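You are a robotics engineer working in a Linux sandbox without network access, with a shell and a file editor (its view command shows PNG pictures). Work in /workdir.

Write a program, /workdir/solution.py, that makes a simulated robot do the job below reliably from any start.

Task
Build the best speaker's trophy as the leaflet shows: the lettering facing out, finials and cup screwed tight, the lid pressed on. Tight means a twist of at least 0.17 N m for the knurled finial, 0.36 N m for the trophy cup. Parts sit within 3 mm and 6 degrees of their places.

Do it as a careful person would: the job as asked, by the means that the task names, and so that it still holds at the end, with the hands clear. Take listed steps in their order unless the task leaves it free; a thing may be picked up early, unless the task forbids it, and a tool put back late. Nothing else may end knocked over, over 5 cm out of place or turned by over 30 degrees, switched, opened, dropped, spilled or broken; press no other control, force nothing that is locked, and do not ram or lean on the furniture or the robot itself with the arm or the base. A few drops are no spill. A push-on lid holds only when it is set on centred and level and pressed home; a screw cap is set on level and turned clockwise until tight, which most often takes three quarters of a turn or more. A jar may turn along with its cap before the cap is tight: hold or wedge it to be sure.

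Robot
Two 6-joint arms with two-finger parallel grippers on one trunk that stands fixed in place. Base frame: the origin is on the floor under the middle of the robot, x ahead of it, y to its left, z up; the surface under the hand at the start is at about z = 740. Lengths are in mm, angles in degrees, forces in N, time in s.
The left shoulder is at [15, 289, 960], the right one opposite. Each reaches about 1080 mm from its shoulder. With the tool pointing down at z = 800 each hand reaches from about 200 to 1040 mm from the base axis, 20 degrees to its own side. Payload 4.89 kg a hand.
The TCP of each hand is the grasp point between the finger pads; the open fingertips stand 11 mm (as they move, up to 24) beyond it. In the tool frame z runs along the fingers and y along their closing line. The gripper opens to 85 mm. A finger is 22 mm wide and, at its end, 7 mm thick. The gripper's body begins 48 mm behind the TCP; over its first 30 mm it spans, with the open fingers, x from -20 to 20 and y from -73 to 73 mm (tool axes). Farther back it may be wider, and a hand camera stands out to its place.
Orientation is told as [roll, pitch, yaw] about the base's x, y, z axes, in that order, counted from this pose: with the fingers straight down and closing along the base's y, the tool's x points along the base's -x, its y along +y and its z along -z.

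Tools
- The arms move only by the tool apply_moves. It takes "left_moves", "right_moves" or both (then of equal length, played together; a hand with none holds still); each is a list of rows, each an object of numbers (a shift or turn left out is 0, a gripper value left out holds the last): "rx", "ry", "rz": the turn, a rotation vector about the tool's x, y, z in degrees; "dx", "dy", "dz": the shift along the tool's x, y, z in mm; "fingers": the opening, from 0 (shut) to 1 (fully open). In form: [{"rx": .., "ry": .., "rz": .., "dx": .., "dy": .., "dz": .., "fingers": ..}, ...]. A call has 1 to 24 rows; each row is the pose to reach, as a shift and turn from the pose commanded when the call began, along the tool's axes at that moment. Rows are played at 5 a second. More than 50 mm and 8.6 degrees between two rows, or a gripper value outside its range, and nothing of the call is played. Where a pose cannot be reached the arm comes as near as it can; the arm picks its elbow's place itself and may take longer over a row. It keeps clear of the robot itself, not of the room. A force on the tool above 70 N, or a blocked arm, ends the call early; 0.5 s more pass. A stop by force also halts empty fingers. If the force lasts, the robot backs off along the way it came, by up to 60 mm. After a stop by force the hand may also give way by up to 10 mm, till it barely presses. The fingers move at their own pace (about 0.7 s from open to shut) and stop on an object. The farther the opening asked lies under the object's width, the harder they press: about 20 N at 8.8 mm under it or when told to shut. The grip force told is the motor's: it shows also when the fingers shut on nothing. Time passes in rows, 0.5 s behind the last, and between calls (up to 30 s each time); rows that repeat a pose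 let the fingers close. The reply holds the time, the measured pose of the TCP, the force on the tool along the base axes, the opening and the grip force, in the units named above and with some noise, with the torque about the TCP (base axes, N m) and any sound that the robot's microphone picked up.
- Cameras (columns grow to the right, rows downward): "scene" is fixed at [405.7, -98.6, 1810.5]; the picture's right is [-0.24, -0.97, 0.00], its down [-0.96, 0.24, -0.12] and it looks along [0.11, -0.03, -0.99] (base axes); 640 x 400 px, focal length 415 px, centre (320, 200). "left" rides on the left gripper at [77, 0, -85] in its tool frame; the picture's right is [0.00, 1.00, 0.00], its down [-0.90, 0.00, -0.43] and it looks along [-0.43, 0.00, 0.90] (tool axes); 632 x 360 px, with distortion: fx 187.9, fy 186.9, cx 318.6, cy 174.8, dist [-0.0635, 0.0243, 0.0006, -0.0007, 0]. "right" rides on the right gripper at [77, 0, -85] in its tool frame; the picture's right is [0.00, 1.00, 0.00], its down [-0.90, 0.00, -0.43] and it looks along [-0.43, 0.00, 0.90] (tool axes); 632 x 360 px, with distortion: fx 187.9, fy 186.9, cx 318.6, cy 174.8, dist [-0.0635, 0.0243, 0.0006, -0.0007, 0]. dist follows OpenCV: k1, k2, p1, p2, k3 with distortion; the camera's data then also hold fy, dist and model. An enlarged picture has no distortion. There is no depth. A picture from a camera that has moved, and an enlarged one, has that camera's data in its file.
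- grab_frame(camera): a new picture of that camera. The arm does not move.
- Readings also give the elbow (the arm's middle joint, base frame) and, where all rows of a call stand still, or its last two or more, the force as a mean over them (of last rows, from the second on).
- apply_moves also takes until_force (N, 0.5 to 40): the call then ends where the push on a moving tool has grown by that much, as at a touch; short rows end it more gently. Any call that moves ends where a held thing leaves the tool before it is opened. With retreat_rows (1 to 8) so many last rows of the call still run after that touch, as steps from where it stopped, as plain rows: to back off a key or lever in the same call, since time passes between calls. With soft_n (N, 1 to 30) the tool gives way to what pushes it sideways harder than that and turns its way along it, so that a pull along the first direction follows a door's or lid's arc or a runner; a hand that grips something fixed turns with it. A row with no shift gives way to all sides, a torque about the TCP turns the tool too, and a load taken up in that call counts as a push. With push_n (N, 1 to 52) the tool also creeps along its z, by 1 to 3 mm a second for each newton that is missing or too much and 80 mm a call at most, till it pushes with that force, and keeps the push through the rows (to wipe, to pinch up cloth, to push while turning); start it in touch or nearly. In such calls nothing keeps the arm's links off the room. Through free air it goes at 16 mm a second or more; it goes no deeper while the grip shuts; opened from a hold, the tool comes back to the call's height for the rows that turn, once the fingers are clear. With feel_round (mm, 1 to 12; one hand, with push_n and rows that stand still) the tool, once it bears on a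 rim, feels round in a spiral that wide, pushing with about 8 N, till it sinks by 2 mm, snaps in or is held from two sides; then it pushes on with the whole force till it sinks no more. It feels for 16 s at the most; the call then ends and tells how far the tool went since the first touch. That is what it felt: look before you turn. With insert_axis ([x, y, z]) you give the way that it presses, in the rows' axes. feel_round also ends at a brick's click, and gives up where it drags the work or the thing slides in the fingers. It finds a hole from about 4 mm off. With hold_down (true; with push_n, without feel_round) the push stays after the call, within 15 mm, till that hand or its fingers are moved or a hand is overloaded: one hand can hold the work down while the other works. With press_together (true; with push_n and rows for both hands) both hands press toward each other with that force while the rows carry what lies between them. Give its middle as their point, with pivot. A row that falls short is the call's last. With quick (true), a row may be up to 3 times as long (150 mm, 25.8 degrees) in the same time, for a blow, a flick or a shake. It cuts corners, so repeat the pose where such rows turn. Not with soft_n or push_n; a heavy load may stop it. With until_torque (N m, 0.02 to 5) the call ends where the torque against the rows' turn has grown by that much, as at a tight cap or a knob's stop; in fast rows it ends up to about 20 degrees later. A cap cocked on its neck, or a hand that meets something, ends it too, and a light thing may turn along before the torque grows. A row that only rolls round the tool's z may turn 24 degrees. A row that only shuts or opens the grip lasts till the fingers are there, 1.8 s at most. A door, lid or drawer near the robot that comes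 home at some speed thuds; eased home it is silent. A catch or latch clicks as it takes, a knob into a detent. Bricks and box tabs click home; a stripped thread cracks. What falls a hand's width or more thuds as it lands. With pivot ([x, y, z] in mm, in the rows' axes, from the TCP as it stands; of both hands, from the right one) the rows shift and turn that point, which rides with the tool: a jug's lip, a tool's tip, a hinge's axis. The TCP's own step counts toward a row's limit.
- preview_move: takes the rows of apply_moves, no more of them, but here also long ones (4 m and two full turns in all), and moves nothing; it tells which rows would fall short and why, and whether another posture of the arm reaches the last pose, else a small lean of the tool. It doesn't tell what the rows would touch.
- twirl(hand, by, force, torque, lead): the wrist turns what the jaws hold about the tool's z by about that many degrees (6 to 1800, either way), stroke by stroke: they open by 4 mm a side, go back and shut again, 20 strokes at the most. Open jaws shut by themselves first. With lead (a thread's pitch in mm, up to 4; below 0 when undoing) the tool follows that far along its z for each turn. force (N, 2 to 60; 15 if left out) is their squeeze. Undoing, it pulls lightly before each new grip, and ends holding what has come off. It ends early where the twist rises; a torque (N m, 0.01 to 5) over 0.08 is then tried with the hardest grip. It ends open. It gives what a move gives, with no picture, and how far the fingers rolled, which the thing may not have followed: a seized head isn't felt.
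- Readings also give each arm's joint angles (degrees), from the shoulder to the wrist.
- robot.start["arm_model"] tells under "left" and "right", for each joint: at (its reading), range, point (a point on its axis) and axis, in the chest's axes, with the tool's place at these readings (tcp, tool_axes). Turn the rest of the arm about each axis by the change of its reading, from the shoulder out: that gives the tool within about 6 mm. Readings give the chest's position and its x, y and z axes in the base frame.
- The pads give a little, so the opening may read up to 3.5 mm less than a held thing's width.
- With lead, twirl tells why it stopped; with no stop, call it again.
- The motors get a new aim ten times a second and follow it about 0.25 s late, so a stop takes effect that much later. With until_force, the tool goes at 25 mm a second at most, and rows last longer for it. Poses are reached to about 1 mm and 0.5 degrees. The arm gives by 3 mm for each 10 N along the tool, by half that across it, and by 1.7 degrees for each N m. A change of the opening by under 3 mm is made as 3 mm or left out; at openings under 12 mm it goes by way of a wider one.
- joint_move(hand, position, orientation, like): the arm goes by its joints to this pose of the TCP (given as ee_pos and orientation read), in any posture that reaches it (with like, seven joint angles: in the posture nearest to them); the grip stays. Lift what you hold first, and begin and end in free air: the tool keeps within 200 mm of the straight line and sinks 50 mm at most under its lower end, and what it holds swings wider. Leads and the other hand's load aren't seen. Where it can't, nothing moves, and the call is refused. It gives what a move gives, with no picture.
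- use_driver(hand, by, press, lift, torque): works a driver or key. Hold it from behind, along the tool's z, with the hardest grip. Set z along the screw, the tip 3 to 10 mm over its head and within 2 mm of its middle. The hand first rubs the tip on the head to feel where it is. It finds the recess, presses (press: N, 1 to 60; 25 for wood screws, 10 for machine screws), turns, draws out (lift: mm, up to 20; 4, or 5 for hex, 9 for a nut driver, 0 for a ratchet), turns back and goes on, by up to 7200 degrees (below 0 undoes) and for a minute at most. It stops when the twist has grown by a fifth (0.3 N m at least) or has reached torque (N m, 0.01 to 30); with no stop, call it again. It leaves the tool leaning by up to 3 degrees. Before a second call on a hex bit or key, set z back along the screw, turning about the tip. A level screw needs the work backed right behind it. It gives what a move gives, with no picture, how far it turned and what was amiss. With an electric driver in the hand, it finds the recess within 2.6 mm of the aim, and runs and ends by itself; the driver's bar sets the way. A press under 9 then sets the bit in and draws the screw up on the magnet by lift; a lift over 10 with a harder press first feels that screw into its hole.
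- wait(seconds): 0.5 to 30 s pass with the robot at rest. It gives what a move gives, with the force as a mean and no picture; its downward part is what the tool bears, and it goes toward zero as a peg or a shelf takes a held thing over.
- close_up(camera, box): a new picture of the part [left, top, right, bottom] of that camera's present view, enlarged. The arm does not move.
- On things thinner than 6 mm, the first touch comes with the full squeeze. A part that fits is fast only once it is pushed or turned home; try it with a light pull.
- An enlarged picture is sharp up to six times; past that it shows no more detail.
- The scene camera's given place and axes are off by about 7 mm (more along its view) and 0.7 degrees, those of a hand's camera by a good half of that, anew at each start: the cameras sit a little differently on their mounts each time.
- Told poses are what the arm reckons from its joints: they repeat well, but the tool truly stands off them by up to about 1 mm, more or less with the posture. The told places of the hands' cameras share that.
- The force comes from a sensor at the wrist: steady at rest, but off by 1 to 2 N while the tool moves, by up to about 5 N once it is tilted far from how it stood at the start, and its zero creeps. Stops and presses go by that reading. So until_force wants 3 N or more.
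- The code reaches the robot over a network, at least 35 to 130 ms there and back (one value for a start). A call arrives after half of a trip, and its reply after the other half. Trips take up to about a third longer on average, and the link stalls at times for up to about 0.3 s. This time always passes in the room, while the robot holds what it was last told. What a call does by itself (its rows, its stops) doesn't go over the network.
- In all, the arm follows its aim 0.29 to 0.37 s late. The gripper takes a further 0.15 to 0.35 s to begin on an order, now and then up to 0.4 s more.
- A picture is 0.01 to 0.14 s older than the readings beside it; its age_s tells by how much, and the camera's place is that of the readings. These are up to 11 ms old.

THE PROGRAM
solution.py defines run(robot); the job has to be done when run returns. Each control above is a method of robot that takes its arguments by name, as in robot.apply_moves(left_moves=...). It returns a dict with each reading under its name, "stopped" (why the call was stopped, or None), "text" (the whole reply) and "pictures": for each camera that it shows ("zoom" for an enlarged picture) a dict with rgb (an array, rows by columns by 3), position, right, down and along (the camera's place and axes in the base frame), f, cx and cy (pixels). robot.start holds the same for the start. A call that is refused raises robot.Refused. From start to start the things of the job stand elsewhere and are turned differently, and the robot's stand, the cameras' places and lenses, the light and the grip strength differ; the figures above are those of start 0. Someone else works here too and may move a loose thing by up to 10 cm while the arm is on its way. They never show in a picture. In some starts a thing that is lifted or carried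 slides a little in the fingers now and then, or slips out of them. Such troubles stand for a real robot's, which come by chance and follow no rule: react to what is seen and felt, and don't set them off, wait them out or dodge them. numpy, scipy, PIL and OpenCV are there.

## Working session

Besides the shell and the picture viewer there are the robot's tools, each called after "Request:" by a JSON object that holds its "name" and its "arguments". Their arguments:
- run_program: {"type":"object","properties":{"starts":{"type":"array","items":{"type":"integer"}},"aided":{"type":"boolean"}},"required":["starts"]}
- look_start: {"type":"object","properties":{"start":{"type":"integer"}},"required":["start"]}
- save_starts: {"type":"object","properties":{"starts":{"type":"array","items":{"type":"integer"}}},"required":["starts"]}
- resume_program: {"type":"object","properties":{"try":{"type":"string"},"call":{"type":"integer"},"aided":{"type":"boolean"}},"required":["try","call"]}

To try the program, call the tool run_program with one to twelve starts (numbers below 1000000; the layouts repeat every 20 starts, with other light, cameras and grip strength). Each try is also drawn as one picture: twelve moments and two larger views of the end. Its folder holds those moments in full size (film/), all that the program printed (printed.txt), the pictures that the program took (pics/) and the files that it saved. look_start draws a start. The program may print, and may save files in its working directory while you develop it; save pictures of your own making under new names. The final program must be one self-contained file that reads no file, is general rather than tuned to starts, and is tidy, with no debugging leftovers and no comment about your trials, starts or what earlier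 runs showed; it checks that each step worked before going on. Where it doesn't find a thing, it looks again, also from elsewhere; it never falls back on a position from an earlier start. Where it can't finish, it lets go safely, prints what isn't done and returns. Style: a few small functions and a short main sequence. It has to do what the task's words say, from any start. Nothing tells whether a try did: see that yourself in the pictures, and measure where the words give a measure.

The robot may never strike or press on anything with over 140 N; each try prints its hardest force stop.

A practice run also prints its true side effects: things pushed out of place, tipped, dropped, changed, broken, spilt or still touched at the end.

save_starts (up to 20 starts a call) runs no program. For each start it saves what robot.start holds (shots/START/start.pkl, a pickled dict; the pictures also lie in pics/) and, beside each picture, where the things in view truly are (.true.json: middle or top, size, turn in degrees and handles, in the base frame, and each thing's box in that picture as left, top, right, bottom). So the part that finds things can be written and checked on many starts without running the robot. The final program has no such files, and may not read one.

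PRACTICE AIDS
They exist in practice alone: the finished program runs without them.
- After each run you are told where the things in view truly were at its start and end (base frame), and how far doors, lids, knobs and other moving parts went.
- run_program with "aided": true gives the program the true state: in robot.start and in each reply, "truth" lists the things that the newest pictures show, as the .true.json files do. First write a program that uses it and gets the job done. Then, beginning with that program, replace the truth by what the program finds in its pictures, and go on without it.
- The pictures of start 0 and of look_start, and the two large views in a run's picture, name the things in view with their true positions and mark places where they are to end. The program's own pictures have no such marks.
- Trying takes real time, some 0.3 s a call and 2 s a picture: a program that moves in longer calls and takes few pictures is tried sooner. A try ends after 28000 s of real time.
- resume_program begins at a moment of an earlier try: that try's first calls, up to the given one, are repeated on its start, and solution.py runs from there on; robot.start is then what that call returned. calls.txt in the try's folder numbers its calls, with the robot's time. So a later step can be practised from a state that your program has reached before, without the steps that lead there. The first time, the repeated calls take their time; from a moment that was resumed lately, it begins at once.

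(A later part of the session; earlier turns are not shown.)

```bash
cd /workdir; ls; ls src dev; wc -l src/*.py; cat src/10_shapes.py src/20_vision.py
```

```text
all.txt
dev
pics
runs
shots
solution.py
src
start0
tmp
dev:
brief.sh
build.py
cal0.py
cal1.py
col.py
core1.py
dbg.py
dims.py
dims2.py
dry.py
ed.py
g.py
held.py
lib0.py
load.py
mont.py
scan.py
sol.py
st8.py
t1.py
t10.py
t10b.py
t11.py
t12.py
t13.py
t14.py
t2.py
t3.py
t4.py
t5.py
t6.py
t7.py
t8.py
t9.py
tcal.py
tfind.py
vis0.py
x1.py
x2.py
x3.py
x4.py
x5.py
x6.py

src:
10_shapes.py
20_vision.py
30_find.py
40_hand.py
50_job.py
60_main.py
  189 src/10_shapes.py
  170 src/20_vision.py
  136 src/30_find.py
  129 src/40_hand.py
  339 src/50_job.py
  104 src/60_main.py
 1067 total
"""Builds the best speaker's trophy in the order of its leaflet.

The right hand does the work. Its camera finds every part by fitting the part's known
shape to the edges and colours in a picture. Lengths are in mm, angles in degrees,
poses are 4 x 4 matrices in the robot's base frame.
"""
from collections import namedtuple
from functools import cached_property, lru_cache

import cv2
import numpy as np
from numpy.linalg import inv, norm
from scipy.spatial import ConvexHull
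from scipy.spatial.transform import Rotation


# ---------------------------------------------------------------- poses

def pose(shift=(0, 0, 0), turn=(0, 0, 0)):
    """The pose with this position and this rotation vector."""
    T = np.eye(4)
    T[:3, :3] = Rotation.from_rotvec(np.array(turn, float), degrees=True).as_matrix()
    T[:3, 3] = shift
    return T


def spin(yaw):
    return pose(turn=(0, 0, yaw))


def raised(T, height):
    return pose((0, 0, height)) @ T


def moved(T, points):
    return np.asarray(points, float) @ T[:3, :3].T + T[:3, 3]


def twist(T):
    """A pose as six numbers: its position and its rotation vector."""
    return np.r_[T[:3, 3], Rotation.from_matrix(T[:3, :3]).as_rotvec(degrees=True)]


def heading(T):
    """How far the pose's y axis is turned from the base's y, seen from above."""
    return np.degrees(np.arctan2(-T[0, 1], T[1, 1]))


def wrapped(angle, period=360):
    return (angle + period / 2) % period - period / 2


# ---------------------------------------------------------------- shapes

TABLE, GOLD, BLUE, GREY, WOOD = range(5)


class Shape:
    """Convex pieces (points, colour), the main one first, and flat marks such as holes (ring, normal, colour)."""

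    def __init__(self, pieces, marks=()):
        self.pieces, self.marks = list(pieces), list(marks)
        self.planes, edges = [], []
        for points, colour in self.pieces:
            hull = ConvexHull(points)
            self.planes.append(np.unique(hull.equations.round(5), axis=0))
            face, corner = np.nonzero(hull.neighbors > np.arange(len(hull.neighbors))[:, None])
            a, b = points[hull.simplices[face, corner - 1]], points[hull.simplices[face, corner - 2]]
            n, m = hull.equations[face, :3], hull.equations[hull.neighbors[face, corner], :3]
            bend = (n * m).sum(1)
            edges.append(np.c_[a, b, n, m, -1.2 * (n + m), bend < 0.5, np.full(len(a), colour)][bend < 0.99999])
        for ring, normal, colour in self.marks:
            outward = 2 * (ring - ring.mean(0)) / norm(ring - ring.mean(0), axis=1, keepdims=True)
            n = np.tile(normal, (len(ring), 1))
            edges.append(np.c_[ring, np.roll(ring, 1, 0), n, n, outward, np.tile([1, colour], (len(ring), 1))])
        edges = np.vstack(edges)
        self.a, self.b, self.n, self.m, self.inward = np.split(edges[:, :15], 5, axis=1)
        self.sharp, self.colour = edges[:, 15] > 0, edges[:, 16].astype(int)
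        self.points = np.vstack([points for points, _ in self.pieces])
        self.middle = (self.points.min(0) + self.points.max(0)) / 2
        self.radius = norm(self.points - self.middle, axis=1).max()
        self.body, self.main_colour = self.pieces[0]

    def joined(self, other, T):
        """This shape with another one set on it at T."""
        return Shape(self.pieces + [(moved(T, p), c) for p, c in other.pieces],
                     self.marks + [(moved(T, r), T[:3, :3] @ n, c) for r, n, c in other.marks])

    def hides(self, eye, points):
        """Which of the points lie behind or inside this shape, seen from the eye."""
        hidden = np.zeros(len(points), bool)
        for planes in self.planes:
            near = planes[:, :3] @ eye + planes[:, 3] + 0.15
            far = points @ planes[:, :3].T + planes[:, 3] + 0.15
            open_ = np.flatnonzero(~((near > 0) & (far > 0)).any(1))
            cut = near / (near - far[open_] + 1e-12)
            enter = np.where(near > 0, cut, 0).max(1)
            leave = np.where((near <= 0) & (far[open_] > 0), cut, 1).min(1)
            hidden[open_[enter < leave]] = True
        return hidden

    def outline(self, eye, step):
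        """Points on the edges that show from the eye, step radians apart, and each one's edge."""
        facing = ((eye - self.a) * self.n).sum(1) > 0
        shown = np.flatnonzero((facing != (((eye - self.a) * self.m).sum(1) > 0)) | (facing & self.sharp))
        a, along = self.a[shown], (self.b - self.a)[shown]
        length = norm(np.cross(a - eye, along), axis=1) / ((a - eye) ** 2).sum(1)
        ends = np.cumsum(length)
        at = np.arange(step / 2, ends[-1], step)
        i = np.searchsorted(ends, at)
        points = a[i] + along[i] * (1 - (ends[i] - at) / length[i])[:, None]
        free = ~self.hides(eye, points)
        return points[free], shown[i][free]

    @cached_property
    def skin(self):
        """Points all over the surface, a few mm apart."""
        points, step = [], 8
        for corners, _ in self.pieces:
            for a, b, c in corners[ConvexHull(corners).simplices]:
                n = int(max(norm(a - b), norm(b - c), norm(c - a)) / step) + 1
                points += [a + (b - a) * i / n + (c - a) * j / n for i in range(n + 1) for j in range(n + 1 - i)]
        points = np.array(points)
        return points[np.unique((points / 5).round(), axis=0, return_index=True)[1]]


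def circle(r, z, x=0, y=0):
    angle = np.linspace(0, 2 * np.pi, 36, endpoint=False)
    return np.c_[x + r * np.cos(angle), y + r * np.sin(angle), np.full(36, z)]


def oblong(length, width, z, x=0, y=0):
    return np.array([[x + i * length / 2, y + j * width / 2, z] for i, j in ((1, 1), (-1, 1), (-1, -1), (1, -1))])


def box(length, width, low, high, x=0, y=0):
    return np.r_[oblong(length, width, low, x, y), oblong(length, width, high, x, y)]


def turned(*profile, x=0, y=0):
    return np.vstack([circle(r, z, x, y) for r, z in profile])


def rod(low, high, x=0, y=0):
    return turned((3, low), (3, high - 1.3), (1.8, high), x=x, y=y)


def tube(x0, z0, x1, z1):
    ball = turned((1, -1.75), (2, 0), (1, 1.75))[::4]
    return np.r_[ball + (x0, 0, z0), ball + (x1, 0, z1)]


def bore(radius, height, colour, x=0):
    return [(circle(radius, height, x), (0, 0, 1), colour), (circle(radius, 0, x), (0, 0, -1), colour)]


def make_shapes():
    """Every shape stands on z = 0, with its length along x and its front toward -y."""
    arc = np.radians(np.arange(0, 91, 15))
    head = np.array([[i * (15 + 7 * np.cos(a)), j * 4, 39 + k * (8 + 7 * np.sin(a))]
                     for a in arc for i in (-1, 1) for j in (-1, 1) for k in (-1, 1)])
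    dots = [(circle(3, 4, x)[:, [0, 2, 1]] * (1, -1, 1) + (0, 0, 38), (0, -1, 0), GOLD) for x in (-11, 0, 11)]
    ball = turned(*[(11 * np.sin(a), 47 - 11 * np.cos(a)) for a in np.radians(np.arange(40, 176, 15))])
    bends = [(29, 52), (35, 52), (38, 47), (37, 33), (26, 27.5)]
    handles = [(tube(*p, *q) * (side, 1, 1), GOLD) for p, q in zip(bends, bends[1:]) for side in (-1, 1)]
    return {
        "base": Shape([(box(170, 90, 0, 28), GREY), (box(81, 13.2, 28, 40, y=-33), GOLD),
                       (rod(28, 132, -55, 12), GREY), (rod(28, 132, 55, 12), GREY)],
                      [(oblong(71.2, 5.2, 40, y=-33), (0, 0, 1), GOLD), (oblong(12.7, 8.8, 28, y=12), (0, 0, 1), GREY)]),
        "holder": Shape([(box(160, 44, 0, 16), WOOD)]),
        "leaflet": Shape([(np.r_[oblong(430, 194, 0, y=89), oblong(430, 4, 265, y=126)], GREY)]),
        "plate": Shape([(box(70, 4, 0, 34), GOLD)]),
        "bubble": Shape([(head, GOLD), (np.r_[oblong(12, 6, 12), oblong(18, 6, 25)], GOLD),
                         (box(12, 8, 0, 12), GOLD)], dots),
        "foot": Shape([(turned((20, 0), (20, 9.2), (19.2, 10)), GOLD)], bore(4.4, 10, GOLD)),
        "column": Shape([(turned((14.2, 0), (15, 0.8), (15, 67.2), (14.2, 68)), BLUE)], bore(3.5, 67, BLUE)),
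        "shelf": Shape([(box(149.7, 51.6, 0, 12), GREY), (rod(12, 45), GREY)],
                       bore(3.7, 11.5, GREY, -55) + bore(3.7, 11.5, GREY, 55)),
        "finial": Shape([(turned((12.5, 0), (12.5, 16), (10.5, 20.5), (6, 24.3), (0.5, 26)), GOLD)]),
        "riser": Shape([(turned((16.2, 0), (17, 0.8), (17, 21.2), (16.2, 22)), BLUE)], bore(3.5, 21, BLUE)),
        "cup": Shape([(turned((8, 12), (14, 16), (22, 24), (26, 36), (26.5, 58)), GOLD),
                      (turned((16, 0), (16, 3), (8, 7)), GOLD), (turned((8, 6), (8, 13)), GOLD)] + handles,
                     [(circle(23.3, 58), (0, 0, 1), GOLD)]),
        "lid": Shape([(turned((27.5, 6), (27.5, 8), (7, 17)), GOLD), (turned((23, 0), (23, 6.5)), GOLD),
                      (turned((6, 16), (7.8, 40)), GOLD), (ball, GREY)]),
    }


SHAPES = make_shapes()


# ---------------------------------------------------------------- seeing

class Lens:
    """What is learnt about the hand camera: its way from the TCP, its true mount, its scale, the table's tint."""

    def __init__(self):
        self.lever, self.mount, self.scale, self.tint = None, np.eye(4), 1.0, None


class View:
    """An enlarged picture, taken with the TCP at the given place."""

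    def __init__(self, picture, lens, tcp):
        self.rgb, self.lens = picture["rgb"].astype(np.float32), lens
        self.f, self.centre = picture["f"], np.array([picture["cx"], picture["cy"]]) - 0.5
        axes = Rotation.from_matrix(np.column_stack([picture["right"], picture["down"], picture["along"]]))
        smooth = np.log(cv2.GaussianBlur(self.rgb, (0, 0), 1) + 8)
        tint = smooth[..., :2] - smooth[..., 1:]
        if lens.tint is None:
            lens.lever, lens.tint = axes.inv().apply(picture["position"] - tcp), np.median(tint, axis=(0, 1))
        self.told = pose(tcp + axes.apply(lens.lever), axes.as_rotvec(degrees=True))
        red, yellow = np.moveaxis(tint - lens.tint, 2, 0)
        self.colours = np.select([(red > 0.18) & (abs(yellow - 0.2) < 0.28), yellow > 0.25, yellow < -0.3, yellow < -0.06],
                                 [WOOD, GOLD, BLUE, GREY], TABLE).astype(np.uint8)
        white = np.exp([lens.tint[0], 0, -lens.tint[1]]) * np.percentile(self.rgb[..., 1], 65)
        mix = np.array([[0.3, 0.5, 0.2], [1.2, 0, -1.2], [0.7, -1.4, 0.7]])
        self.channels, self.slopes = ((self.rgb / white) @ mix.T).astype(np.float32), {}

    @property
    def camera(self):
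        return self.told @ self.lens.mount

    def project(self, points):
        camera = self.camera
        local = (points - camera[:3, 3]) @ camera[:3, :3]
        return local[..., :2] / np.maximum(local[..., 2:], 1) * self.f * self.lens.scale + self.centre

    def ground(self, pixel, z):
        """Where a pixel's ray comes down to the height z."""
        camera = self.camera
        ray = camera[:3, :3] @ np.r_[(pixel - self.centre) / self.f / self.lens.scale, 1]
        return camera[:3, 3] + ray * (z - camera[2, 3]) / min(ray[2], -0.01)

    def pixel_size(self, point):
        return (point - self.camera[:3, 3]) @ self.camera[:3, 2] / self.f

    def edge(self, pixels, normals, blur):
        """The contrast across the normals at these pixels, less the contrast along them."""
        if blur not in self.slopes:
            smooth = cv2.GaussianBlur(self.channels, (0, 0), blur)
            dx, dy = cv2.Sobel(smooth, -1, 1, 0) * blur / 3, cv2.Sobel(smooth, -1, 0, 1) * blur / 3
            self.slopes[blur] = np.dstack([(dx * dx).sum(2), (dx * dy).sum(2), (dy * dy).sum(2)])
        xx, xy, yy = np.moveaxis(cv2.remap(self.slopes[blur], pixels.astype(np.float32), None, cv2.INTER_LINEAR), 2, 0)
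        a, b = normals[..., 0], normals[..., 1]
        across = np.maximum(xx * a * a + 2 * xy * a * b + yy * b * b, 0)
        return np.sqrt(across) - np.sqrt(np.maximum(xx + yy - across, 0))

    def outline(self, shape, T, others=(), spacing=4):
        """The shape's visible edge points (in its own frame), their edges, pixels and normals."""
        eye = self.camera[:3, 3]
        points, edges = shape.outline(moved(inv(T), eye), spacing / self.f)
        pixels = self.project(moved(T, points))
        keep = ((pixels > 3) & (pixels < np.array(self.rgb.shape[1::-1]) - 4)).all(1)
        for other, place in others:
            keep[keep] = ~other.hides(moved(inv(place), eye), moved(inv(place) @ T, points[keep]))
        points, edges, pixels = points[keep], edges[keep], pixels[keep]
        along = self.project(moved(T, points + 0.01 * (shape.b - shape.a)[edges])) - pixels
        return points, edges, pixels, along[:, ::-1] * (1, -1) / (norm(along, axis=1, keepdims=True) + 1e-12)


def alike(colours, others):
    """Whether colours match; gold in the shade looks like wood."""
    return np.where(colours == WOOD, GOLD, colours) == np.where(others == WOOD, GOLD, others)


def agreement(views, shape, T, shifts, blur, others=()):
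    """For each shift of T: the share of the outline that lies on an edge of the right colour."""
    total, count = np.zeros(len(shifts)), 1e-9
    for view in views:
        points, edges, _, normals = view.outline(shape, T, others, spacing=2 + blur)
        if len(points) < 10:
            continue
        edge = view.edge(view.project(moved(T, points) + shifts[:, None]), normals, blur)
        inside = view.project(moved(T, points + shape.inward[edges]) + shifts[:, None]).astype(np.float32)
        wanted = shape.colour[edges]
        right = alike(cv2.remap(view.colours, inside, None, cv2.INTER_NEAREST), wanted)
        rarity = (((normals @ normals.T) ** 8).sum(1) + 3) ** -0.7
        total += (np.sqrt(np.clip(edge / np.where(wanted == GREY, 0.15, 0.35), 0, 1)) * (0.3 + 0.7 * right)) @ rarity
        count += rarity.sum()
    return total / count


def search(views, shape, T, reach, yaws=(0,), others=(), axes=np.eye(3)[:2]):
    """The best pose among T's turns about the vertical and its shifts by up to reach along two axes."""
    middle = pose(moved(T, shape.middle))
    guesses = [middle @ spin(yaw) @ inv(middle) @ T for yaw in yaws]
    size = min(abs(view.pixel_size(middle[:3, 3])) for view in views)
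    for _ in range(2):
        count = min(int(reach / size / 1.5) + 1, 14)
        blur = int(np.clip(reach / size / count, 1, 6))
        ticks = np.linspace(-reach, reach, 2 * count + 1)
        shifts = np.stack(np.meshgrid(ticks, ticks), -1).reshape(-1, 2) @ axes
        scores = np.array([agreement(views, shape, guess, shifts, blur, others) for guess in guesses])
        i, j = np.unravel_index(scores.argmax(), scores.shape)
        guesses, reach = [pose(shifts[j]) @ guesses[i]], reach / count * 1.5
    return guesses[0]


def edge_targets(view, shape, T, reach, others):
    """For the shape's outline: its points, the nearest strong edges, normals and weights."""
    points, _, pixels, normals = view.outline(shape, T, others)
    if not len(points):
        return points, pixels, normals, np.zeros(0)
    steps = np.arange(-reach, reach + 0.1, 0.25)
    edge = view.edge(pixels[:, None] + steps[:, None] * normals[:, None], normals[:, None], 1 if reach < 5 else 2)
    best = (edge * np.exp(-0.5 * (steps / reach) ** 2)).argmax(1)
    peak = edge[np.arange(len(edge)), best]
    crest = np.maximum(edge - 0.7 * peak[:, None], 0) * (abs(steps - steps[best][:, None]) < 1.3)
    offset = (crest * steps).sum(1) / (crest.sum(1) + 1e-9)
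    weight = np.clip((peak - 0.02) / 0.1, 0, 1) * (best > 0) * (best < len(steps) - 1)
    return points, pixels + offset[:, None] * normals, normals, weight


def adjust(views, shape, place, spread, others=(), reaches=(8, 5, 3, 2, 2)):
    """Fits the numbers x, of the given spreads, so that the shape at place(x) lies on the edges."""
    spread = np.array(spread, float)
    x = np.zeros(len(spread))
    for reach in reaches:
        targets = [edge_targets(view, shape, place(x), reach, others) for view in views]

        def misses(x):
            T = place(x)
            return np.concatenate([((view.project(moved(T, points)) - pixels) * normals).sum(1)
                                   for view, (points, pixels, normals, _) in zip(views, targets)])

        weight, miss = np.concatenate([target[3] for target in targets]) / 4, misses(x)
        slope = np.array([(misses(x + step) - miss) / 0.01 for step in 0.01 * np.eye(len(x))]).T
        change = np.zeros(len(x))
        for _ in range(8):
            trust = weight / (1 + ((miss + slope @ change) / (reach / 3)) ** 2)
            change = np.linalg.solve(slope.T @ (slope * trust[:, None]) + np.diag(spread ** -2),
                                     -slope.T @ (trust * miss) - x / spread ** 2)
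        x = x + change
    return place(x)


def fit(views, shape, T, spread, others=(), axes=np.eye(4), reaches=(8, 5, 3, 2, 2)):
    """Refines T within the spreads (three shifts, three turns, along the given axes) and scores it."""
    frame = axes.copy()
    frame[:3, 3] = moved(T, shape.middle)
    local = inv(frame) @ T
    T = adjust(views, shape, lambda x: frame @ pose(x[:3], x[3:]) @ local, spread, others, reaches)
    return T, agreement(views, shape, T, np.zeros((1, 3)), 2, others)[0]


ON_TABLE = (30, 30, 0.05, 0.005, 0.005, 10)


def calibrate(views, lens, base):
    """Finds the camera's true mount and scale together with the base's pose, from several sides."""
    mount, scale = lens.mount, lens.scale

    def place(x):
        lens.mount, lens.scale = mount @ pose(x[:3], x[3:6]), scale * (1 + x[6] / 100)
        return base @ pose(x[7:10], (0, 0, x[10]))

    return adjust(views, SHAPES["base"], place, (5, 5, 8, 0.7, 0.7, 0.7, 1, 20, 20, 2, 10),
                  reaches=(24, 16, 12, 8, 8, 5, 3, 3, 2, 2))
```

```bash
cd /workdir; cat src/30_find.py src/40_hand.py
```

```text
# ---------------------------------------------------------------- finding things on the table

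PERIOD = {"base": 360, "plate": 360, "bubble": 360, "holder": 180, "shelf": 180, "cup": 180}
IN_HOLDER = {"plate": pose((-32, 0, 4)), "bubble": pose((50, 0, 4))}
PRINTED = {"plate": (28, 2, 14, 30), "bubble": (15, 4, 35, 41)}
ROLLING = ("column", "finial", "riser")
WORK_AREA = np.array([[170, -720], [930, 380]])


class Thing:
    """A shape at a pose."""

    def __init__(self, name, T, shape=None):
        self.name, self.T, self.shape = name, T, shape or SHAPES[name]

    @property
    def middle(self):
        return moved(self.T, self.shape.middle)

    @property
    def upright(self):
        return self.T[2, 2] > 0.9

    @property
    def points(self):
        return moved(self.T, self.shape.points)

    def shares_place(self, other):
        a, b = (cv2.convexHull(thing.points[:, :2].astype(np.float32)) for thing in (self, other))
        return cv2.intersectConvexConvex(a, b)[0] > 0.3 * min(cv2.contourArea(a), cv2.contourArea(b))


def in_work_area(point):
    return (point > WORK_AREA[0]).all() and (point < WORK_AREA[1]).all()


def patches(view, colour, height):
    """The hulls of the patches of one colour, taken to lie at this height."""
    mask = cv2.morphologyEx((view.colours == colour).astype(np.uint8), cv2.MORPH_OPEN, np.ones((4, 4)))
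    for border in cv2.findContours(mask, cv2.RETR_EXTERNAL, cv2.CHAIN_APPROX_NONE)[0]:
        yield np.array([view.ground(pixel, height)[:2] for pixel in cv2.convexHull(border)[:, 0]], np.float32)


def leaflets(view, table):
    """The leaflet, known by its foot: the long near edge of a white patch."""
    for ring in patches(view, GREY, table):
        corners = cv2.approxPolyDP(ring, 10, True)[:, 0]
        for a, b in zip(corners, np.roll(corners, 1, 0)):
            if 350 < (a - b)[1] < 520 and in_work_area((a + b) / 2):
                yield Thing("leaflet", pose((*(a + b) / 2, table), (0, 0, np.degrees(np.arctan2(*(b - a)[::-1])))))


def rests(name, table, lying):
    """How a thing may rest on the table: upright, or else on its side."""
    side = pose(turn=(0, 90, 0))
    side = raised(side, table - moved(side, SHAPES[name].points)[:, 2].min())
    return [pose((0, 0, table)), side][:2 if lying else 1]


def overlap(views, shape, T):
    """How well the shape's silhouette and a patch of its colour cover each other, where it is in view."""
    covers = []
    for view in views:
        pixels = view.project(moved(T, shape.points))
        if (pixels > 0).all() and (pixels < view.colours.shape[::-1]).all():
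            drawn, seen = np.zeros_like(view.colours), view.colours
            for points, colour in sorted(shape.pieces, key=lambda piece: moved(T, piece[0])[:, 2].max()):
                cv2.fillConvexPoly(drawn, cv2.convexHull(view.project(moved(T, points)).round().astype(int)), colour)
            away = cv2.distanceTransform((drawn == 0).astype(np.uint8), cv2.DIST_L2, 3) * view.pixel_size(T[:3, 3])
            inner, rim = cv2.erode(drawn, np.ones((3, 3))) > 0, (away > 2) & (away < 7)
            covers.append(alike(seen[inner], drawn[inner]).mean() - (seen[rim] == shape.main_colour).mean())
    return np.mean(covers or [0])


def rated(views, thing, others=()):
    """The thing as it best fits the views, with its score."""
    T, score = fit(views, thing.shape, thing.T, ON_TABLE, others, reaches=(5, 3, 2))
    return score * overlap(views, thing.shape, T), Thing(thing.name, T, thing.shape)


def sightings(views, name, shape, rest):
    """Scored things of a shape that rests in the given way, one for each patch that could be it."""
    body = moved(rest, shape.body)
    middle, area = (body.min(0) + body.max(0)) / 2, ConvexHull(body[:, :2]).volume
    yaws = range(0, PERIOD.get(name, 1) if abs(rest[2, 2]) > 0.99 else 360, 5)
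    tried = []
    for view in views:
        for ring in patches(view, shape.main_colour, middle[2]):
            place, size = np.array(cv2.minAreaRect(ring)[0]), cv2.contourArea(ring)
            if 0.5 < size / area < 4 and in_work_area(place) and all(norm(place - other) > 8 for other in tried):
                T = search([view], shape, pose((*(place - middle[:2]), 0)) @ rest, 8 + shape.radius / 8, yaws[::2])
                if overlap([view], shape, T) > 0.45:
                    tried.append(place)
                    T = search(views, shape, fit(views, shape, T, ON_TABLE, reaches=(5, 3))[0], 1, yaws)
                    yield rated(views, Thing(name, T, shape))


def best_apart(found, wanted):
    """Takes the best sightings that stand apart, as many of each name as are wanted."""
    taken = []
    for score, thing in sorted(found, key=lambda sighting: -sighting[0]):
        if (score > 0.4 and sum(other.name == thing.name for other in taken) < wanted.count(thing.name)
                and not any(thing.shares_place(other) for other in taken)):
            taken.append(thing)
    return taken


def slotted(views, holder, names):
    """Those of the named parts that stand in the holder, whichever way round it is."""
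    ways = [{name: fit(views, SHAPES[name], holder.T @ spin(yaw) @ place, (1, 1, 0.01, 0.01, 0.01, 0.3),
                       [(holder.shape, holder.T)], reaches=(3, 2))
             for name, place in IN_HOLDER.items() if name in names} for yaw in (0, 180)]
    best = max(ways, key=lambda way: sum(score for _, score in way.values()))
    return [Thing(name, T) for name, (T, score) in best.items() if score > 0.4]


def print_contrast(view, thing):
    """How strong a pattern there is on that face of the plate or the bubble which the camera sees."""
    half, depth, low, high = PRINTED[thing.name]
    y = depth * np.sign(moved(inv(thing.T), view.camera[:3, 3])[1])
    face = np.stack(np.meshgrid(np.arange(-half, half, 0.5), y, np.arange(low, high, 0.5)), -1)[0]
    red = np.log(cv2.remap(view.rgb[..., 0], view.project(moved(thing.T, face)).astype(np.float32), None, 1) + 8)
    return np.std(red - cv2.blur(red, (1, 21)))


def slide(view, shape, T, others, level):
    """The pose of a held part that was at T and may have slid between the pads; T itself if it has not."""
    far = search([view], shape, raised(T, -15), 24, others=others, axes=level[:3, ::2].T * [[0.35], [1]])
    (near, near_score), (far, far_score) = [fit([view], shape, start, (3, 0.01, 3, 0.01, 3, 0.01), others, level)
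                                            for start in (T, far)]
    now = far if far_score > near_score + 0.05 else near
    points, _, pixels, normals = view.outline(shape, T, others)
    shift = ((view.project(moved(now, points)) - pixels) * normals).sum(1) * view.pixel_size(moved(T, points))
    return now if np.sqrt(np.mean(shift ** 2)) > 0.7 else T


# ---------------------------------------------------------------- the hand

DOWN = np.diag([-1.0, 1.0, -1.0, 1.0])
EYE = np.array([77.0, 0.0, -85.0])
GAZE = np.array([-0.4305, 0.0, 0.9025])
SHOULDER = np.array([60.0, -420.0, 960.0])
ROLL_LIMIT = 171
SLACK = np.array([0.5, 0.5, 0.5, 0.35, 0.35, 0.35])


class Trouble(Exception):
    """A step did not go as planned."""


def aimed(position, yaw, tilt=0, lean=0):
    """The tool's pose with the fingers down, then tilted away from the camera's side."""
    return pose(position, (0, 0, yaw)) @ pose(turn=(0, -tilt, 0)) @ pose(turn=(lean, 0, 0)) @ DOWN


def posture(T):
    """The right arm with its tool at T: the direction of the arm and the places of its three wrist joints."""
    last = moved(T, (0, 0, -242))
    x, y, _ = last - SHOULDER
    pan = np.arctan2(y, x) - np.arcsin(133 / max(np.hypot(x, y), 133))
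    side = np.array([-np.sin(pan), np.cos(pan), 0])
    link = np.cross(T[:3, 2], side)
    middle = last - 100 * link / norm(link)
    return np.degrees(pan), np.array([middle - 133 * side, middle, last])


def bearing(T):
    """The numbers that aimed() takes for this pose, with the yaw counted the way that the wrist gets there."""
    yaw, pitch, lean = Rotation.from_matrix((T @ DOWN)[:3, :3]).as_euler("ZYX", degrees=True)
    pan = posture(T)[0]
    return np.r_[T[:3, 3], pan + wrapped(yaw - pan), -pitch, lean]


def wrist_roll(T):
    return wrapped(posture(T)[0] - heading(T))


def reachable(T):
    return 170 < norm(posture(T)[1][0] - SHOULDER) < 805 and abs(wrist_roll(T)) < 155


def fingertip(gap):
    """How far the fingers reach beyond the TCP at this opening."""
    return np.sqrt(57 ** 2 - (gap / 2 - 5) ** 2) - 32.3


@lru_cache
def gripper(gap):
    """The gripper's shape in the tool frame."""
    tip, inner = fingertip(gap), gap / 2
    finger = np.r_[oblong(22, 7, tip, y=inner + 3.5), box(22, 13, tip - 40, tip - 7, y=inner + 6.5)]
    knuckle = np.r_[oblong(30, 30, tip - 38, y=inner + 18), box(40, 62, -95, -58, y=44)]
    pieces = [points * (1, side, 1) for points in (finger, knuckle) for side in (1, -1)]
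    pieces += [box(40, 60, -100, -48), box(96, 76, -220, -86, x=-10), box(60, 30, -125, -95, x=66),
               box(30, 28, -118, -86, x=81)]
    return Shape([(points, TABLE) for points in pieces[:5]]), Shape([(points, TABLE) for points in pieces])


def facing(point, yaw, tilt, distance):
    """The tool's pose from which the camera looks straight at the point."""
    T = aimed((0, 0, 0), yaw, tilt)
    return pose(point - moved(T, EYE + distance * GAZE)) @ T


class Hand:
    """One arm: its last readings, its pose T, and its aim, which the joints follow with some slack."""

    def __init__(self, robot, side):
        self.robot, self.side, self.lens = robot, side, Lens()
        self.read(robot.start)

    def read(self, reply, aim=None):
        turn = Rotation.from_euler("xyz", reply[self.side + "_orientation"], degrees=True)
        self.T = pose(reply[self.side + "_ee_pos"], turn.as_rotvec(degrees=True)) @ DOWN
        off = np.zeros(6) if aim is None else np.clip(twist(inv(self.T) @ aim), -SLACK, SLACK)
        self.aim = self.T @ pose(off[:3], off[3:])
        self.gap, self.roll = reply[self.side + "_finger_gap"], reply[self.side + "_joint angles"][-1]
        self.stopped, self.told = reply["stopped"], reply["text"]

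    def play(self, poses, gap=None, **guards):
        """Goes through the poses, one to a row; tells whether it got through without a stop."""
        for first in range(0, len(poses), 24):
            batch = poses[first:first + 24]
            rows = [dict(zip(("dx", "dy", "dz", "rx", "ry", "rz"), twist(inv(self.aim) @ T).round(3).tolist()))
                    for T in batch]
            if gap is not None:
                rows[0]["fingers"] = gap / 85
            self.read(self.robot.apply_moves(**{self.side + "_moves": rows}, **guards), batch[-1])
            if self.stopped or (norm(self.T[:3, 3] - batch[-1][:3, 3]) > 8 and "push_n" not in guards):
                return False
        return True

    def move(self, *stations, step=40, gap=None, **guards):
        """Goes straight from station to station, at a step that may be given for each."""
        poses, here = [], bearing(self.aim)
        for there, length in zip(map(bearing, stations), np.broadcast_to(step, len(stations))):
            count = int(np.ceil(max(norm((there - here)[:3]) / length, norm((there - here)[3:]) / 6.5) - 0.01))
            poses += [aimed(at[:3], *at[3:]) for at in np.linspace(here, there, count + 1)[1:]]
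            here = there
        return self.play(poses + [stations[-1]] * 2, gap, **guards)

    def open_to(self, gap):
        self.play([self.aim] * 2, gap)

    def turn(self, angle, gap, start=None, **guards):
        """Sets the fingers, goes to the start and rolls about the tool's z; tells how far it rolled."""
        before, start = self.roll, self.aim if start is None else start
        angles = np.linspace(0, angle, int(abs(angle) / 23) + 2)
        self.play([self.aim] + [start @ spin(part) for part in angles], gap, **guards)
        return self.roll - before

    def picture(self, box):
        reply = self.robot.close_up(camera=self.side, box=[int(side) for side in box])
        return View(reply["pictures"]["zoom"], self.lens, self.T[:3, 3])

    def look(self, point, span):
        """An enlarged picture round the point, about span high there."""
        ray = moved(inv(self.T), point) - EYE
        depth = max(ray @ GAZE, 30)
        slant = np.array([ray[1], ray @ np.cross(GAZE, (0, 1, 0))]) / depth
        half = np.clip(span * 94 / depth, 31, 150) * np.array([1.755, 1])
        middle = np.clip((318.6, 174.8) + 187.5 * slant * (1 - 0.05 * min(slant @ slant, 1)), half, (632, 360) - half)
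        return self.picture(np.r_[middle - half, middle + half])
```

```bash
cd /workdir; cat src/50_job.py
```

```text
# ---------------------------------------------------------------- the bench

# A part meets its place `entry` above it and comes to rest `proud` above it until it is screwed or pressed home.
# It is held across `width`, with the fingertips at the height `tip` and the tool tilted by `tilt`;
# a slanted grip, which only serves to shift it, takes it round the height `hold`.
Part = namedtuple("Part", "entry proud width tip tilt hold")
PARTS = {
    "plate": Part(9, 0, 4, 14, 0, 28),
    "bubble": Part(12, 0, 8, 20, 0, 39),
    "foot": Part(104, 0, 40, 1.3, 28, 16),
    "column": Part(94, 0, 30, 32, 0, 40),
    "shelf": Part(26, 0, 52, 1.5, 0, 16),
    "finial": Part(14, 6, 25, 4, 0, 16),
    "riser": Part(33, 0, 34, 3, 0, 16),
    "cup": Part(11, 3, 53, 30, 0, 46),
    "lid": Part(7, 3.5, 21, 17, 0, 44),
}
LEAFLET = [
    ("plate", (0, -33, 31)), ("bubble", (0, 12, 16)), ("foot", (-55, 12, 28)), ("foot", (55, 12, 28)),
    ("column", (-55, 12, 38)), ("column", (55, 12, 38)), ("shelf", (0, 12, 106)), ("finial", (-55, 12, 118)),
    ("finial", (55, 12, 118)), ("riser", (0, 12, 118)), ("cup", (0, 12, 140)), ("lid", (0, 12, 191.5)),
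]
LOOKOUTS = [(aimed((465, -120, 1200), 0, 5), (128, 10, 508, 224))] + [
    (facing(np.array([x, y, 760]), 0, tilt, 520), (208, 104, 428, 228)) for x, y, tilt in (
        (440, -340, -20), (690, -340, -5), (690, 50, -5), (440, 50, -20))] + [
    (facing(np.array([310, -100, 760]), 0, -35, 520), (158, 84, 478, 265))]
SPOTS = [np.array([x, y]) for x in range(320, 660, 30) for y in range(-440, 180, 30)
         if 360 < norm((x, y) - SHOULDER[:2]) < 780]
CUP_LEAD = 10
SEEN = 0.5


def turns(name):
    """The turns about its axis that leave a part looking the same."""
    return range(0, 360, PERIOD.get(name, 15))


def sides(name):
    """The headings from which a part can be held."""
    return range(0, 360, 180 if name in PERIOD else 15)


def proper_grips(name):
    """The tool's poses, in the part's frame, in which it can mount the part."""
    part = PARTS[name]
    ahead, corner = (3.5, 11) if part.tilt else (0, 0)
    grip = aimed((ahead, 0, part.tip), 0, -part.tilt) @ pose((corner, 0, -fingertip(part.width)))
    return [spin(yaw) @ grip for yaw in sides(name)]


def slanted_grips(thing, table):
    """The tool's poses, in the part's frame, in which it can lift the part and stand it upright elsewhere."""
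    part = PARTS[thing.name]
    for yaw in sides(thing.name) if thing.upright else (0, 180):
        for slant in (-45, -30, -15, 15, 30, 45):
            T = thing.T @ aimed((0, 0, part.hold), yaw, slant) @ pose((0, 0, 9 - fingertip(part.width)))
            if T[2, 2] < -0.65:
                lowest = moved(T, oblong(22, 1, fingertip(part.width)))[:, 2].min()
                yield inv(thing.T) @ raised(T, max(table + 2 - lowest, 0))


def clearance(T, gap, things):
    """How far the gripper and the wrist stay from the things while they come straight down to T."""
    points = np.vstack([moved(thing.T, thing.shape.skin) for thing in things])
    wrist = min(norm(points - joint, axis=1).min() for joint in posture(T)[1]) - 60
    points = points[norm(points[:, :2] - T[:2, 3], axis=1) < 230]
    points = moved(inv(T), np.vstack([points - (0, 0, up) for up in (0, 15, 30, 50, 75)] + [T[:3, 3] - (0, 0, 500)]))
    return min(wrist, *[(points @ planes[:, :3].T + planes[:, 3]).max(1).min() for planes in gripper(gap)[1].planes])


class Bench:
    """The hand and what is known of the things before it. The load's pose is in the tool frame."""

    def __init__(self, hand):
        self.hand, self.table, self.todo = hand, 740.0, list(LEAFLET)
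        self.things, self.leaflet, self.trophy, self.load, self.tried = [], [], None, None, []

    # ---- getting about

    def aloft(self, T):
        """T, raised until the hand and its load are over the top of everything."""
        top = max([self.table + 135] + [thing.points[:, 2].max() for thing in self.things])
        points = np.vstack([gripper(10)[1].points] + ([self.load.points] if self.load else []))
        low = min(moved(T, points)[:, 2].min(), posture(T)[1][:, 2].min() - 60)
        return raised(T, max(top + 35 - low, 0))

    def travel(self, T, gap=None):
        if not self.hand.move(self.aloft(self.hand.aim), self.aloft(T), T, step=(40, 40, 25), gap=gap):
            raise Trouble(f"the arm did not get through: {self.hand.stopped}")

    def roomiest(self, options, tool, gap, thing=None):
        """The option whose pose of the tool suits best, and the room round the hand there."""
        others, rated_options = [other for other in self.things + self.leaflet if other is not thing], []
        for option in options:
            T = tool(option)
            if reachable(T) and reachable(self.aloft(T)):
                room = min(clearance(T, gap, others), 15)
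                repeats = sum(norm(twist(inv(T) @ earlier)) < 25 for earlier in self.tried)
                merit = room - abs(wrist_roll(T)) / 40 - abs(bearing(T)[4]) / 10 - 4 * repeats
                rated_options.append((merit, option, room))
        return max(rated_options, key=lambda rating: rating[0], default=(0, None, -np.inf))[1:]

    # ---- looking

    def around(self, thing):
        """What may hide parts of the thing from the camera."""
        hand = self.hand
        others = [(other.shape, other.T) for other in self.things if other is not thing]
        if self.load not in (None, thing):
            others.append((self.load.shape, hand.T @ self.load.T))
        return others + [(gripper(round(hand.gap))[0], hand.T)]

    def overlook(self):
        for T, box in LOOKOUTS:
            self.travel(T)
            yield self.hand.picture(box)

    def look_from(self, thing, yaw, tilt=15):
        """A slanting look at the thing along this heading."""
        self.travel(self.aloft(facing(thing.middle, np.clip(yaw, -100, 110), tilt, 300)))
        return self.hand.look(thing.middle, 2 * thing.shape.radius + 40)

    def find_base(self):
        """Finds the base and looks at it from all sides, which sets the camera right."""
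        hand, shape = self.hand, SHAPES["base"]
        for view in self.overlook():
            for base in best_apart(sightings([view], "base", shape, pose((0, 0, self.table))), ["base"]):
                point, views = moved(base.T, (0, 0, 50)), []
                for side in ((-110, 0, 270), (-55, -25, 270), (0, 20, 310), (0, -30, 270), (65, 15, 310), (130, 0, 270)):
                    self.travel(facing(point, *side))
                    views.append(hand.look(point, 200))
                base.T = calibrate(views, hand.lens, base.T)
                if min(agreement([view], shape, base.T, np.zeros((1, 3)), 2) for view in views) > SEEN:
                    self.things, self.trophy, self.table = [base], base, base.T[2, 3]
                    return
                hand.lens.mount, hand.lens.scale = np.eye(4), 1.0
        raise Trouble("the base was not found")

    def candidates(self, views, name):
        """The scored sightings of one kind of thing; the part that is due may also lie on its side."""
        shape = self.trophy.shape if name == "base" else SHAPES[name]
        lying = name in ROLLING and name == self.todo[0][0]
        return [found for rest in rests(name, self.table, lying) for found in sightings(views, name, shape, rest)]

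    def survey(self):
        """Finds the trophy, the leaflet, the holder and the parts that are still to go on."""
        views = list(self.overlook())
        self.leaflet = self.leaflet or list(leaflets(views[0], self.table))
        wanted = ["base", "holder"] + [name for name, _ in self.todo]
        found = [sighting for name in sorted(set(wanted) - set(IN_HOLDER)) for sighting in self.candidates(views, name)]
        things = best_apart(found + [rated(views, self.trophy)], wanted)
        self.things = [self.trophy] + [thing for thing in things if thing.name != "base"]
        for thing in things:
            if thing.name == "base":
                self.trophy.T = thing.T
            if thing.name == "holder":
                self.things += slotted(views, thing, wanted)
        for thing in things:
            if thing.name in ROLLING and thing.name == self.todo[0][0]:
                self.inspect(thing)

    def inspect(self, thing):
        """Tells from two close looks whether a round part stands or lies."""
        views = [self.look_from(thing, yaw, 0) for yaw in (-40, 50)]
        near = [found for found in self.candidates(views, thing.name) if norm(found[1].middle - thing.middle) < 25]
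        for best in best_apart(near, [thing.name]):
            thing.T = best.T

    def sight(self, thing, reach, view=None):
        """Looks at a thing closely and corrects its pose; it has to be seen within reach of where it was."""
        view = view or self.hand.look(thing.middle, 2 * (thing.shape.radius + reach))
        others = self.around(thing)
        T = search([view], thing.shape, thing.T, reach, others=others) if reach else thing.T
        T, score = fit([view], thing.shape, T, ON_TABLE, others)
        if score < SEEN:
            raise Trouble(f"the {thing.name} is not where it was")
        thing.T = T

    def read_face(self, thing):
        """Looks at a face of the plate or the bubble and notes which side is the printed one."""
        view = self.look_from(thing, wrapped(heading(thing.T) + 90, 180))
        self.sight(thing, 8, view)
        if (print_contrast(view, thing) > 0.15) != (moved(inv(thing.T), view.camera[:3, 3])[1] < 0):
            thing.T = thing.T @ spin(180)

    def look_at_place(self, name, place):
        """The part as it is seen at its place on the trophy, if it is there."""
        thing, square = Thing(name, self.trophy.T @ place), wrapped(heading(self.trophy.T) + 90, 180)
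        for yaw in (square, square + 45, square - 45):
            view = self.look_from(thing, yaw)
            self.sight(self.trophy, 10)
            thing.T, score = fit([view], thing.shape, self.trophy.T @ place, (1, 0.5, 3, 0.01, 4, 2),
                                 self.around(thing), self.trophy.T)
            if score > SEEN:
                return thing
        return None

    def view_of_load(self):
        T = self.hand.T @ self.load.T
        return self.hand.look(moved(T, self.load.shape.middle) - (0, 0, 8), 1.6 * self.load.shape.radius + 40)

    def has_slid(self):
        """Looks whether the load has slid in the fingers; if so, notes how it sits now."""
        if not self.holds():
            raise Trouble("the part slipped out of the fingers")
        hand, shape, view = self.hand, self.load.shape, self.view_of_load()
        T, others = hand.T @ self.load.T, self.around(self.load)
        now = slide(view, shape, T, others, spin(heading(hand.T)))
        if now is not T:
            self.load.T = inv(hand.T) @ now
        return now is not T

    # ---- handling

    def holds(self):
        if self.load and self.hand.gap < 0.6 * PARTS[self.load.name].width:
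            self.load = None
        return self.load is not None

    def take(self, thing, grip):
        """Closes the fingers on the thing, measures how it sits in them and lifts it a little."""
        hand, part = self.hand, PARTS[thing.name]
        self.tried.append(thing.T @ grip)
        self.travel(raised(thing.T @ grip, 45 if thing.name in PRINTED else 85 - part.tip), part.width + 22)
        self.sight(thing, 0 if thing.name in PRINTED else 20)
        T = thing.T @ grip
        if not hand.move(raised(T, hand.aim[2, 3] - T[2, 3] - 5), raised(T, 4), T, step=(5, 5, 2), until_force=6):
            raise Trouble(f"the hand met something on its way down to the {thing.name}")
        hand.open_to(0)
        if abs(hand.gap - part.width) > min(4, part.width / 3):
            hand.open_to(part.width + 22)
            raise Trouble(f"the fingers missed the {thing.name}")
        self.things.remove(thing)
        self.load = Thing(thing.name, inv(hand.T) @ thing.T)
        self.load.T[1, 3] = 0
        T, _ = fit([self.view_of_load()], thing.shape, hand.T @ self.load.T, (1.5, 1.5, 0.01, 0.01, 0.01, 0.3),
                   self.around(self.load))
        self.load.T = inv(hand.T) @ T
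        hand.move(raised(hand.aim, 20), step=10)

    def best_grip(self, thing):
        """The best proper grip that also gets the part to the trophy, and the room that it leaves."""
        grips = [grip for grip in proper_grips(thing.name) if thing.upright
                 and any(reachable(self.trophy.T @ spin(yaw) @ grip) for yaw in turns(thing.name))]
        return self.roomiest(grips, lambda grip: thing.T @ grip, PARTS[thing.name].width + 22, thing)

    def pick(self, name):
        """Takes up a part; one that lies, is hemmed in or is too far away is first stood on a free spot."""
        thing = next((thing for thing in self.things if thing.name == name), None)
        if thing is None:
            raise Trouble(f"no {name} was found")
        if name in PRINTED:
            self.read_face(thing)
        grip, room = self.best_grip(thing)
        if room < 1:
            slanted, more_room = self.roomiest(slanted_grips(thing, self.table), lambda grip: thing.T @ grip,
                                               PARTS[name].width + 22, thing)
            if more_room > room + 2:
                self.take(thing, slanted)
                thing = self.set_down()
                grip, room = self.best_grip(thing)
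        if grip is None:
            raise Trouble(f"the {name} is out of reach")
        self.take(thing, grip)

    def lower(self, T, entry):
        """Lowers the load until it is borne, slowly at the entry and near T; tells how far above T that is."""
        hand, height = self.hand, self.hand.T[2, 3] - T[2, 3]
        for force in (4, 4, 5, 6):
            stages = [stage for stage in ((entry + 3, 4), (max(entry - 3, 3), 0.7), (3, 5), (-9, 0.7)) if stage[0] < height]
            hand.move(*[raised(T, level) for level, _ in stages], step=[step for _, step in stages], until_force=force)
            if not self.holds():
                raise Trouble("the part slipped out of the fingers")
            before, height = height, hand.T[2, 3] - T[2, 3]
            if height < 1 or before - height < 1:
                break
        return height

    def best_place(self, position):
        """The load's pose on the base that leaves the most room round the hand."""
        name, grip = self.load.name, inv(self.load.T)
        places = [pose(position, (0, 0, yaw + CUP_LEAD * (name == "cup"))) for yaw in turns(name)]
        place, _ = self.roomiest(places, lambda place: self.trophy.T @ place @ grip, PARTS[name].width + 14)
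        if place is None:
            raise Trouble(f"the place of the {name} is out of reach")
        return place

    def put(self, place):
        """Lowers the load into its place; where it catches, it tries again a little to either side."""
        hand, name, part = self.hand, self.load.name, PARTS[self.load.name]
        entry, seat = part.entry - part.proud, raised(place, part.proud)
        for aside in (0, 1.2, -1.2, 2.4, -2.4):
            self.travel(self.aloft(self.trophy.T @ seat @ inv(self.load.T) @ pose((0, 70 * (name == "shelf"), 0))))
            self.sight(self.trophy, 6, hand.look(moved(self.trophy.T, place[:3, 3] * (0.5, 0, 0.7)), 190))
            if self.has_slid() and len(self.tried) < 4:
                raise Trouble(f"the {name} slid in the fingers")
            T = self.trophy.T @ seat @ inv(self.load.T) @ pose((aside, 0, 0))
            self.travel(self.aloft(T))
            hand.move(raised(T, entry + 10), step=12)
            if self.lower(T, entry) < 2.5:
                return
            hand.move(raised(hand.aim, T[2, 3] + entry + 10 - hand.aim[2, 3]), step=5)
        raise Trouble(f"the {name} did not go into its place")

    def let_go(self):
        """Opens the fingers and lifts them clear."""
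        hand = self.hand
        if self.load:
            hand.open_to(PARTS[self.load.name].width + 14)
        self.load = None
        hand.move(raised(hand.aim, 50), step=20)

    def set_down(self):
        """Stands the load on a free spot of the table."""
        hand, load = self.hand, self.load
        points = np.vstack([moved(thing.T, thing.shape.skin) for thing in self.things + self.leaflet])

        def merit(spot):
            room = (norm(points[:, :2] - spot, axis=1) - (points[:, 2] - self.table) / 3).min()
            return min(room - load.shape.radius, 60) - norm(spot - hand.T[:2, 3]) / 20

        places = [pose((*max(SPOTS, key=merit), self.table)) @ spin(yaw) for yaw in range(0, 360, 30)]
        place, _ = self.roomiest(places, lambda place: place @ inv(load.T), PARTS[load.name].width + 14)
        self.travel(raised(place @ inv(load.T), 50))
        self.has_slid()
        self.lower(place @ inv(load.T), 4)
        self.let_go()
        self.things.insert(0, Thing(load.name, place))
        return self.things[0]

    def empty_hand(self):
        try:
            if self.holds():
                self.set_down()
        except (Trouble, self.hand.robot.Refused) as trouble:
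            print(f"While setting a part down: {trouble}.")
        self.let_go()
```

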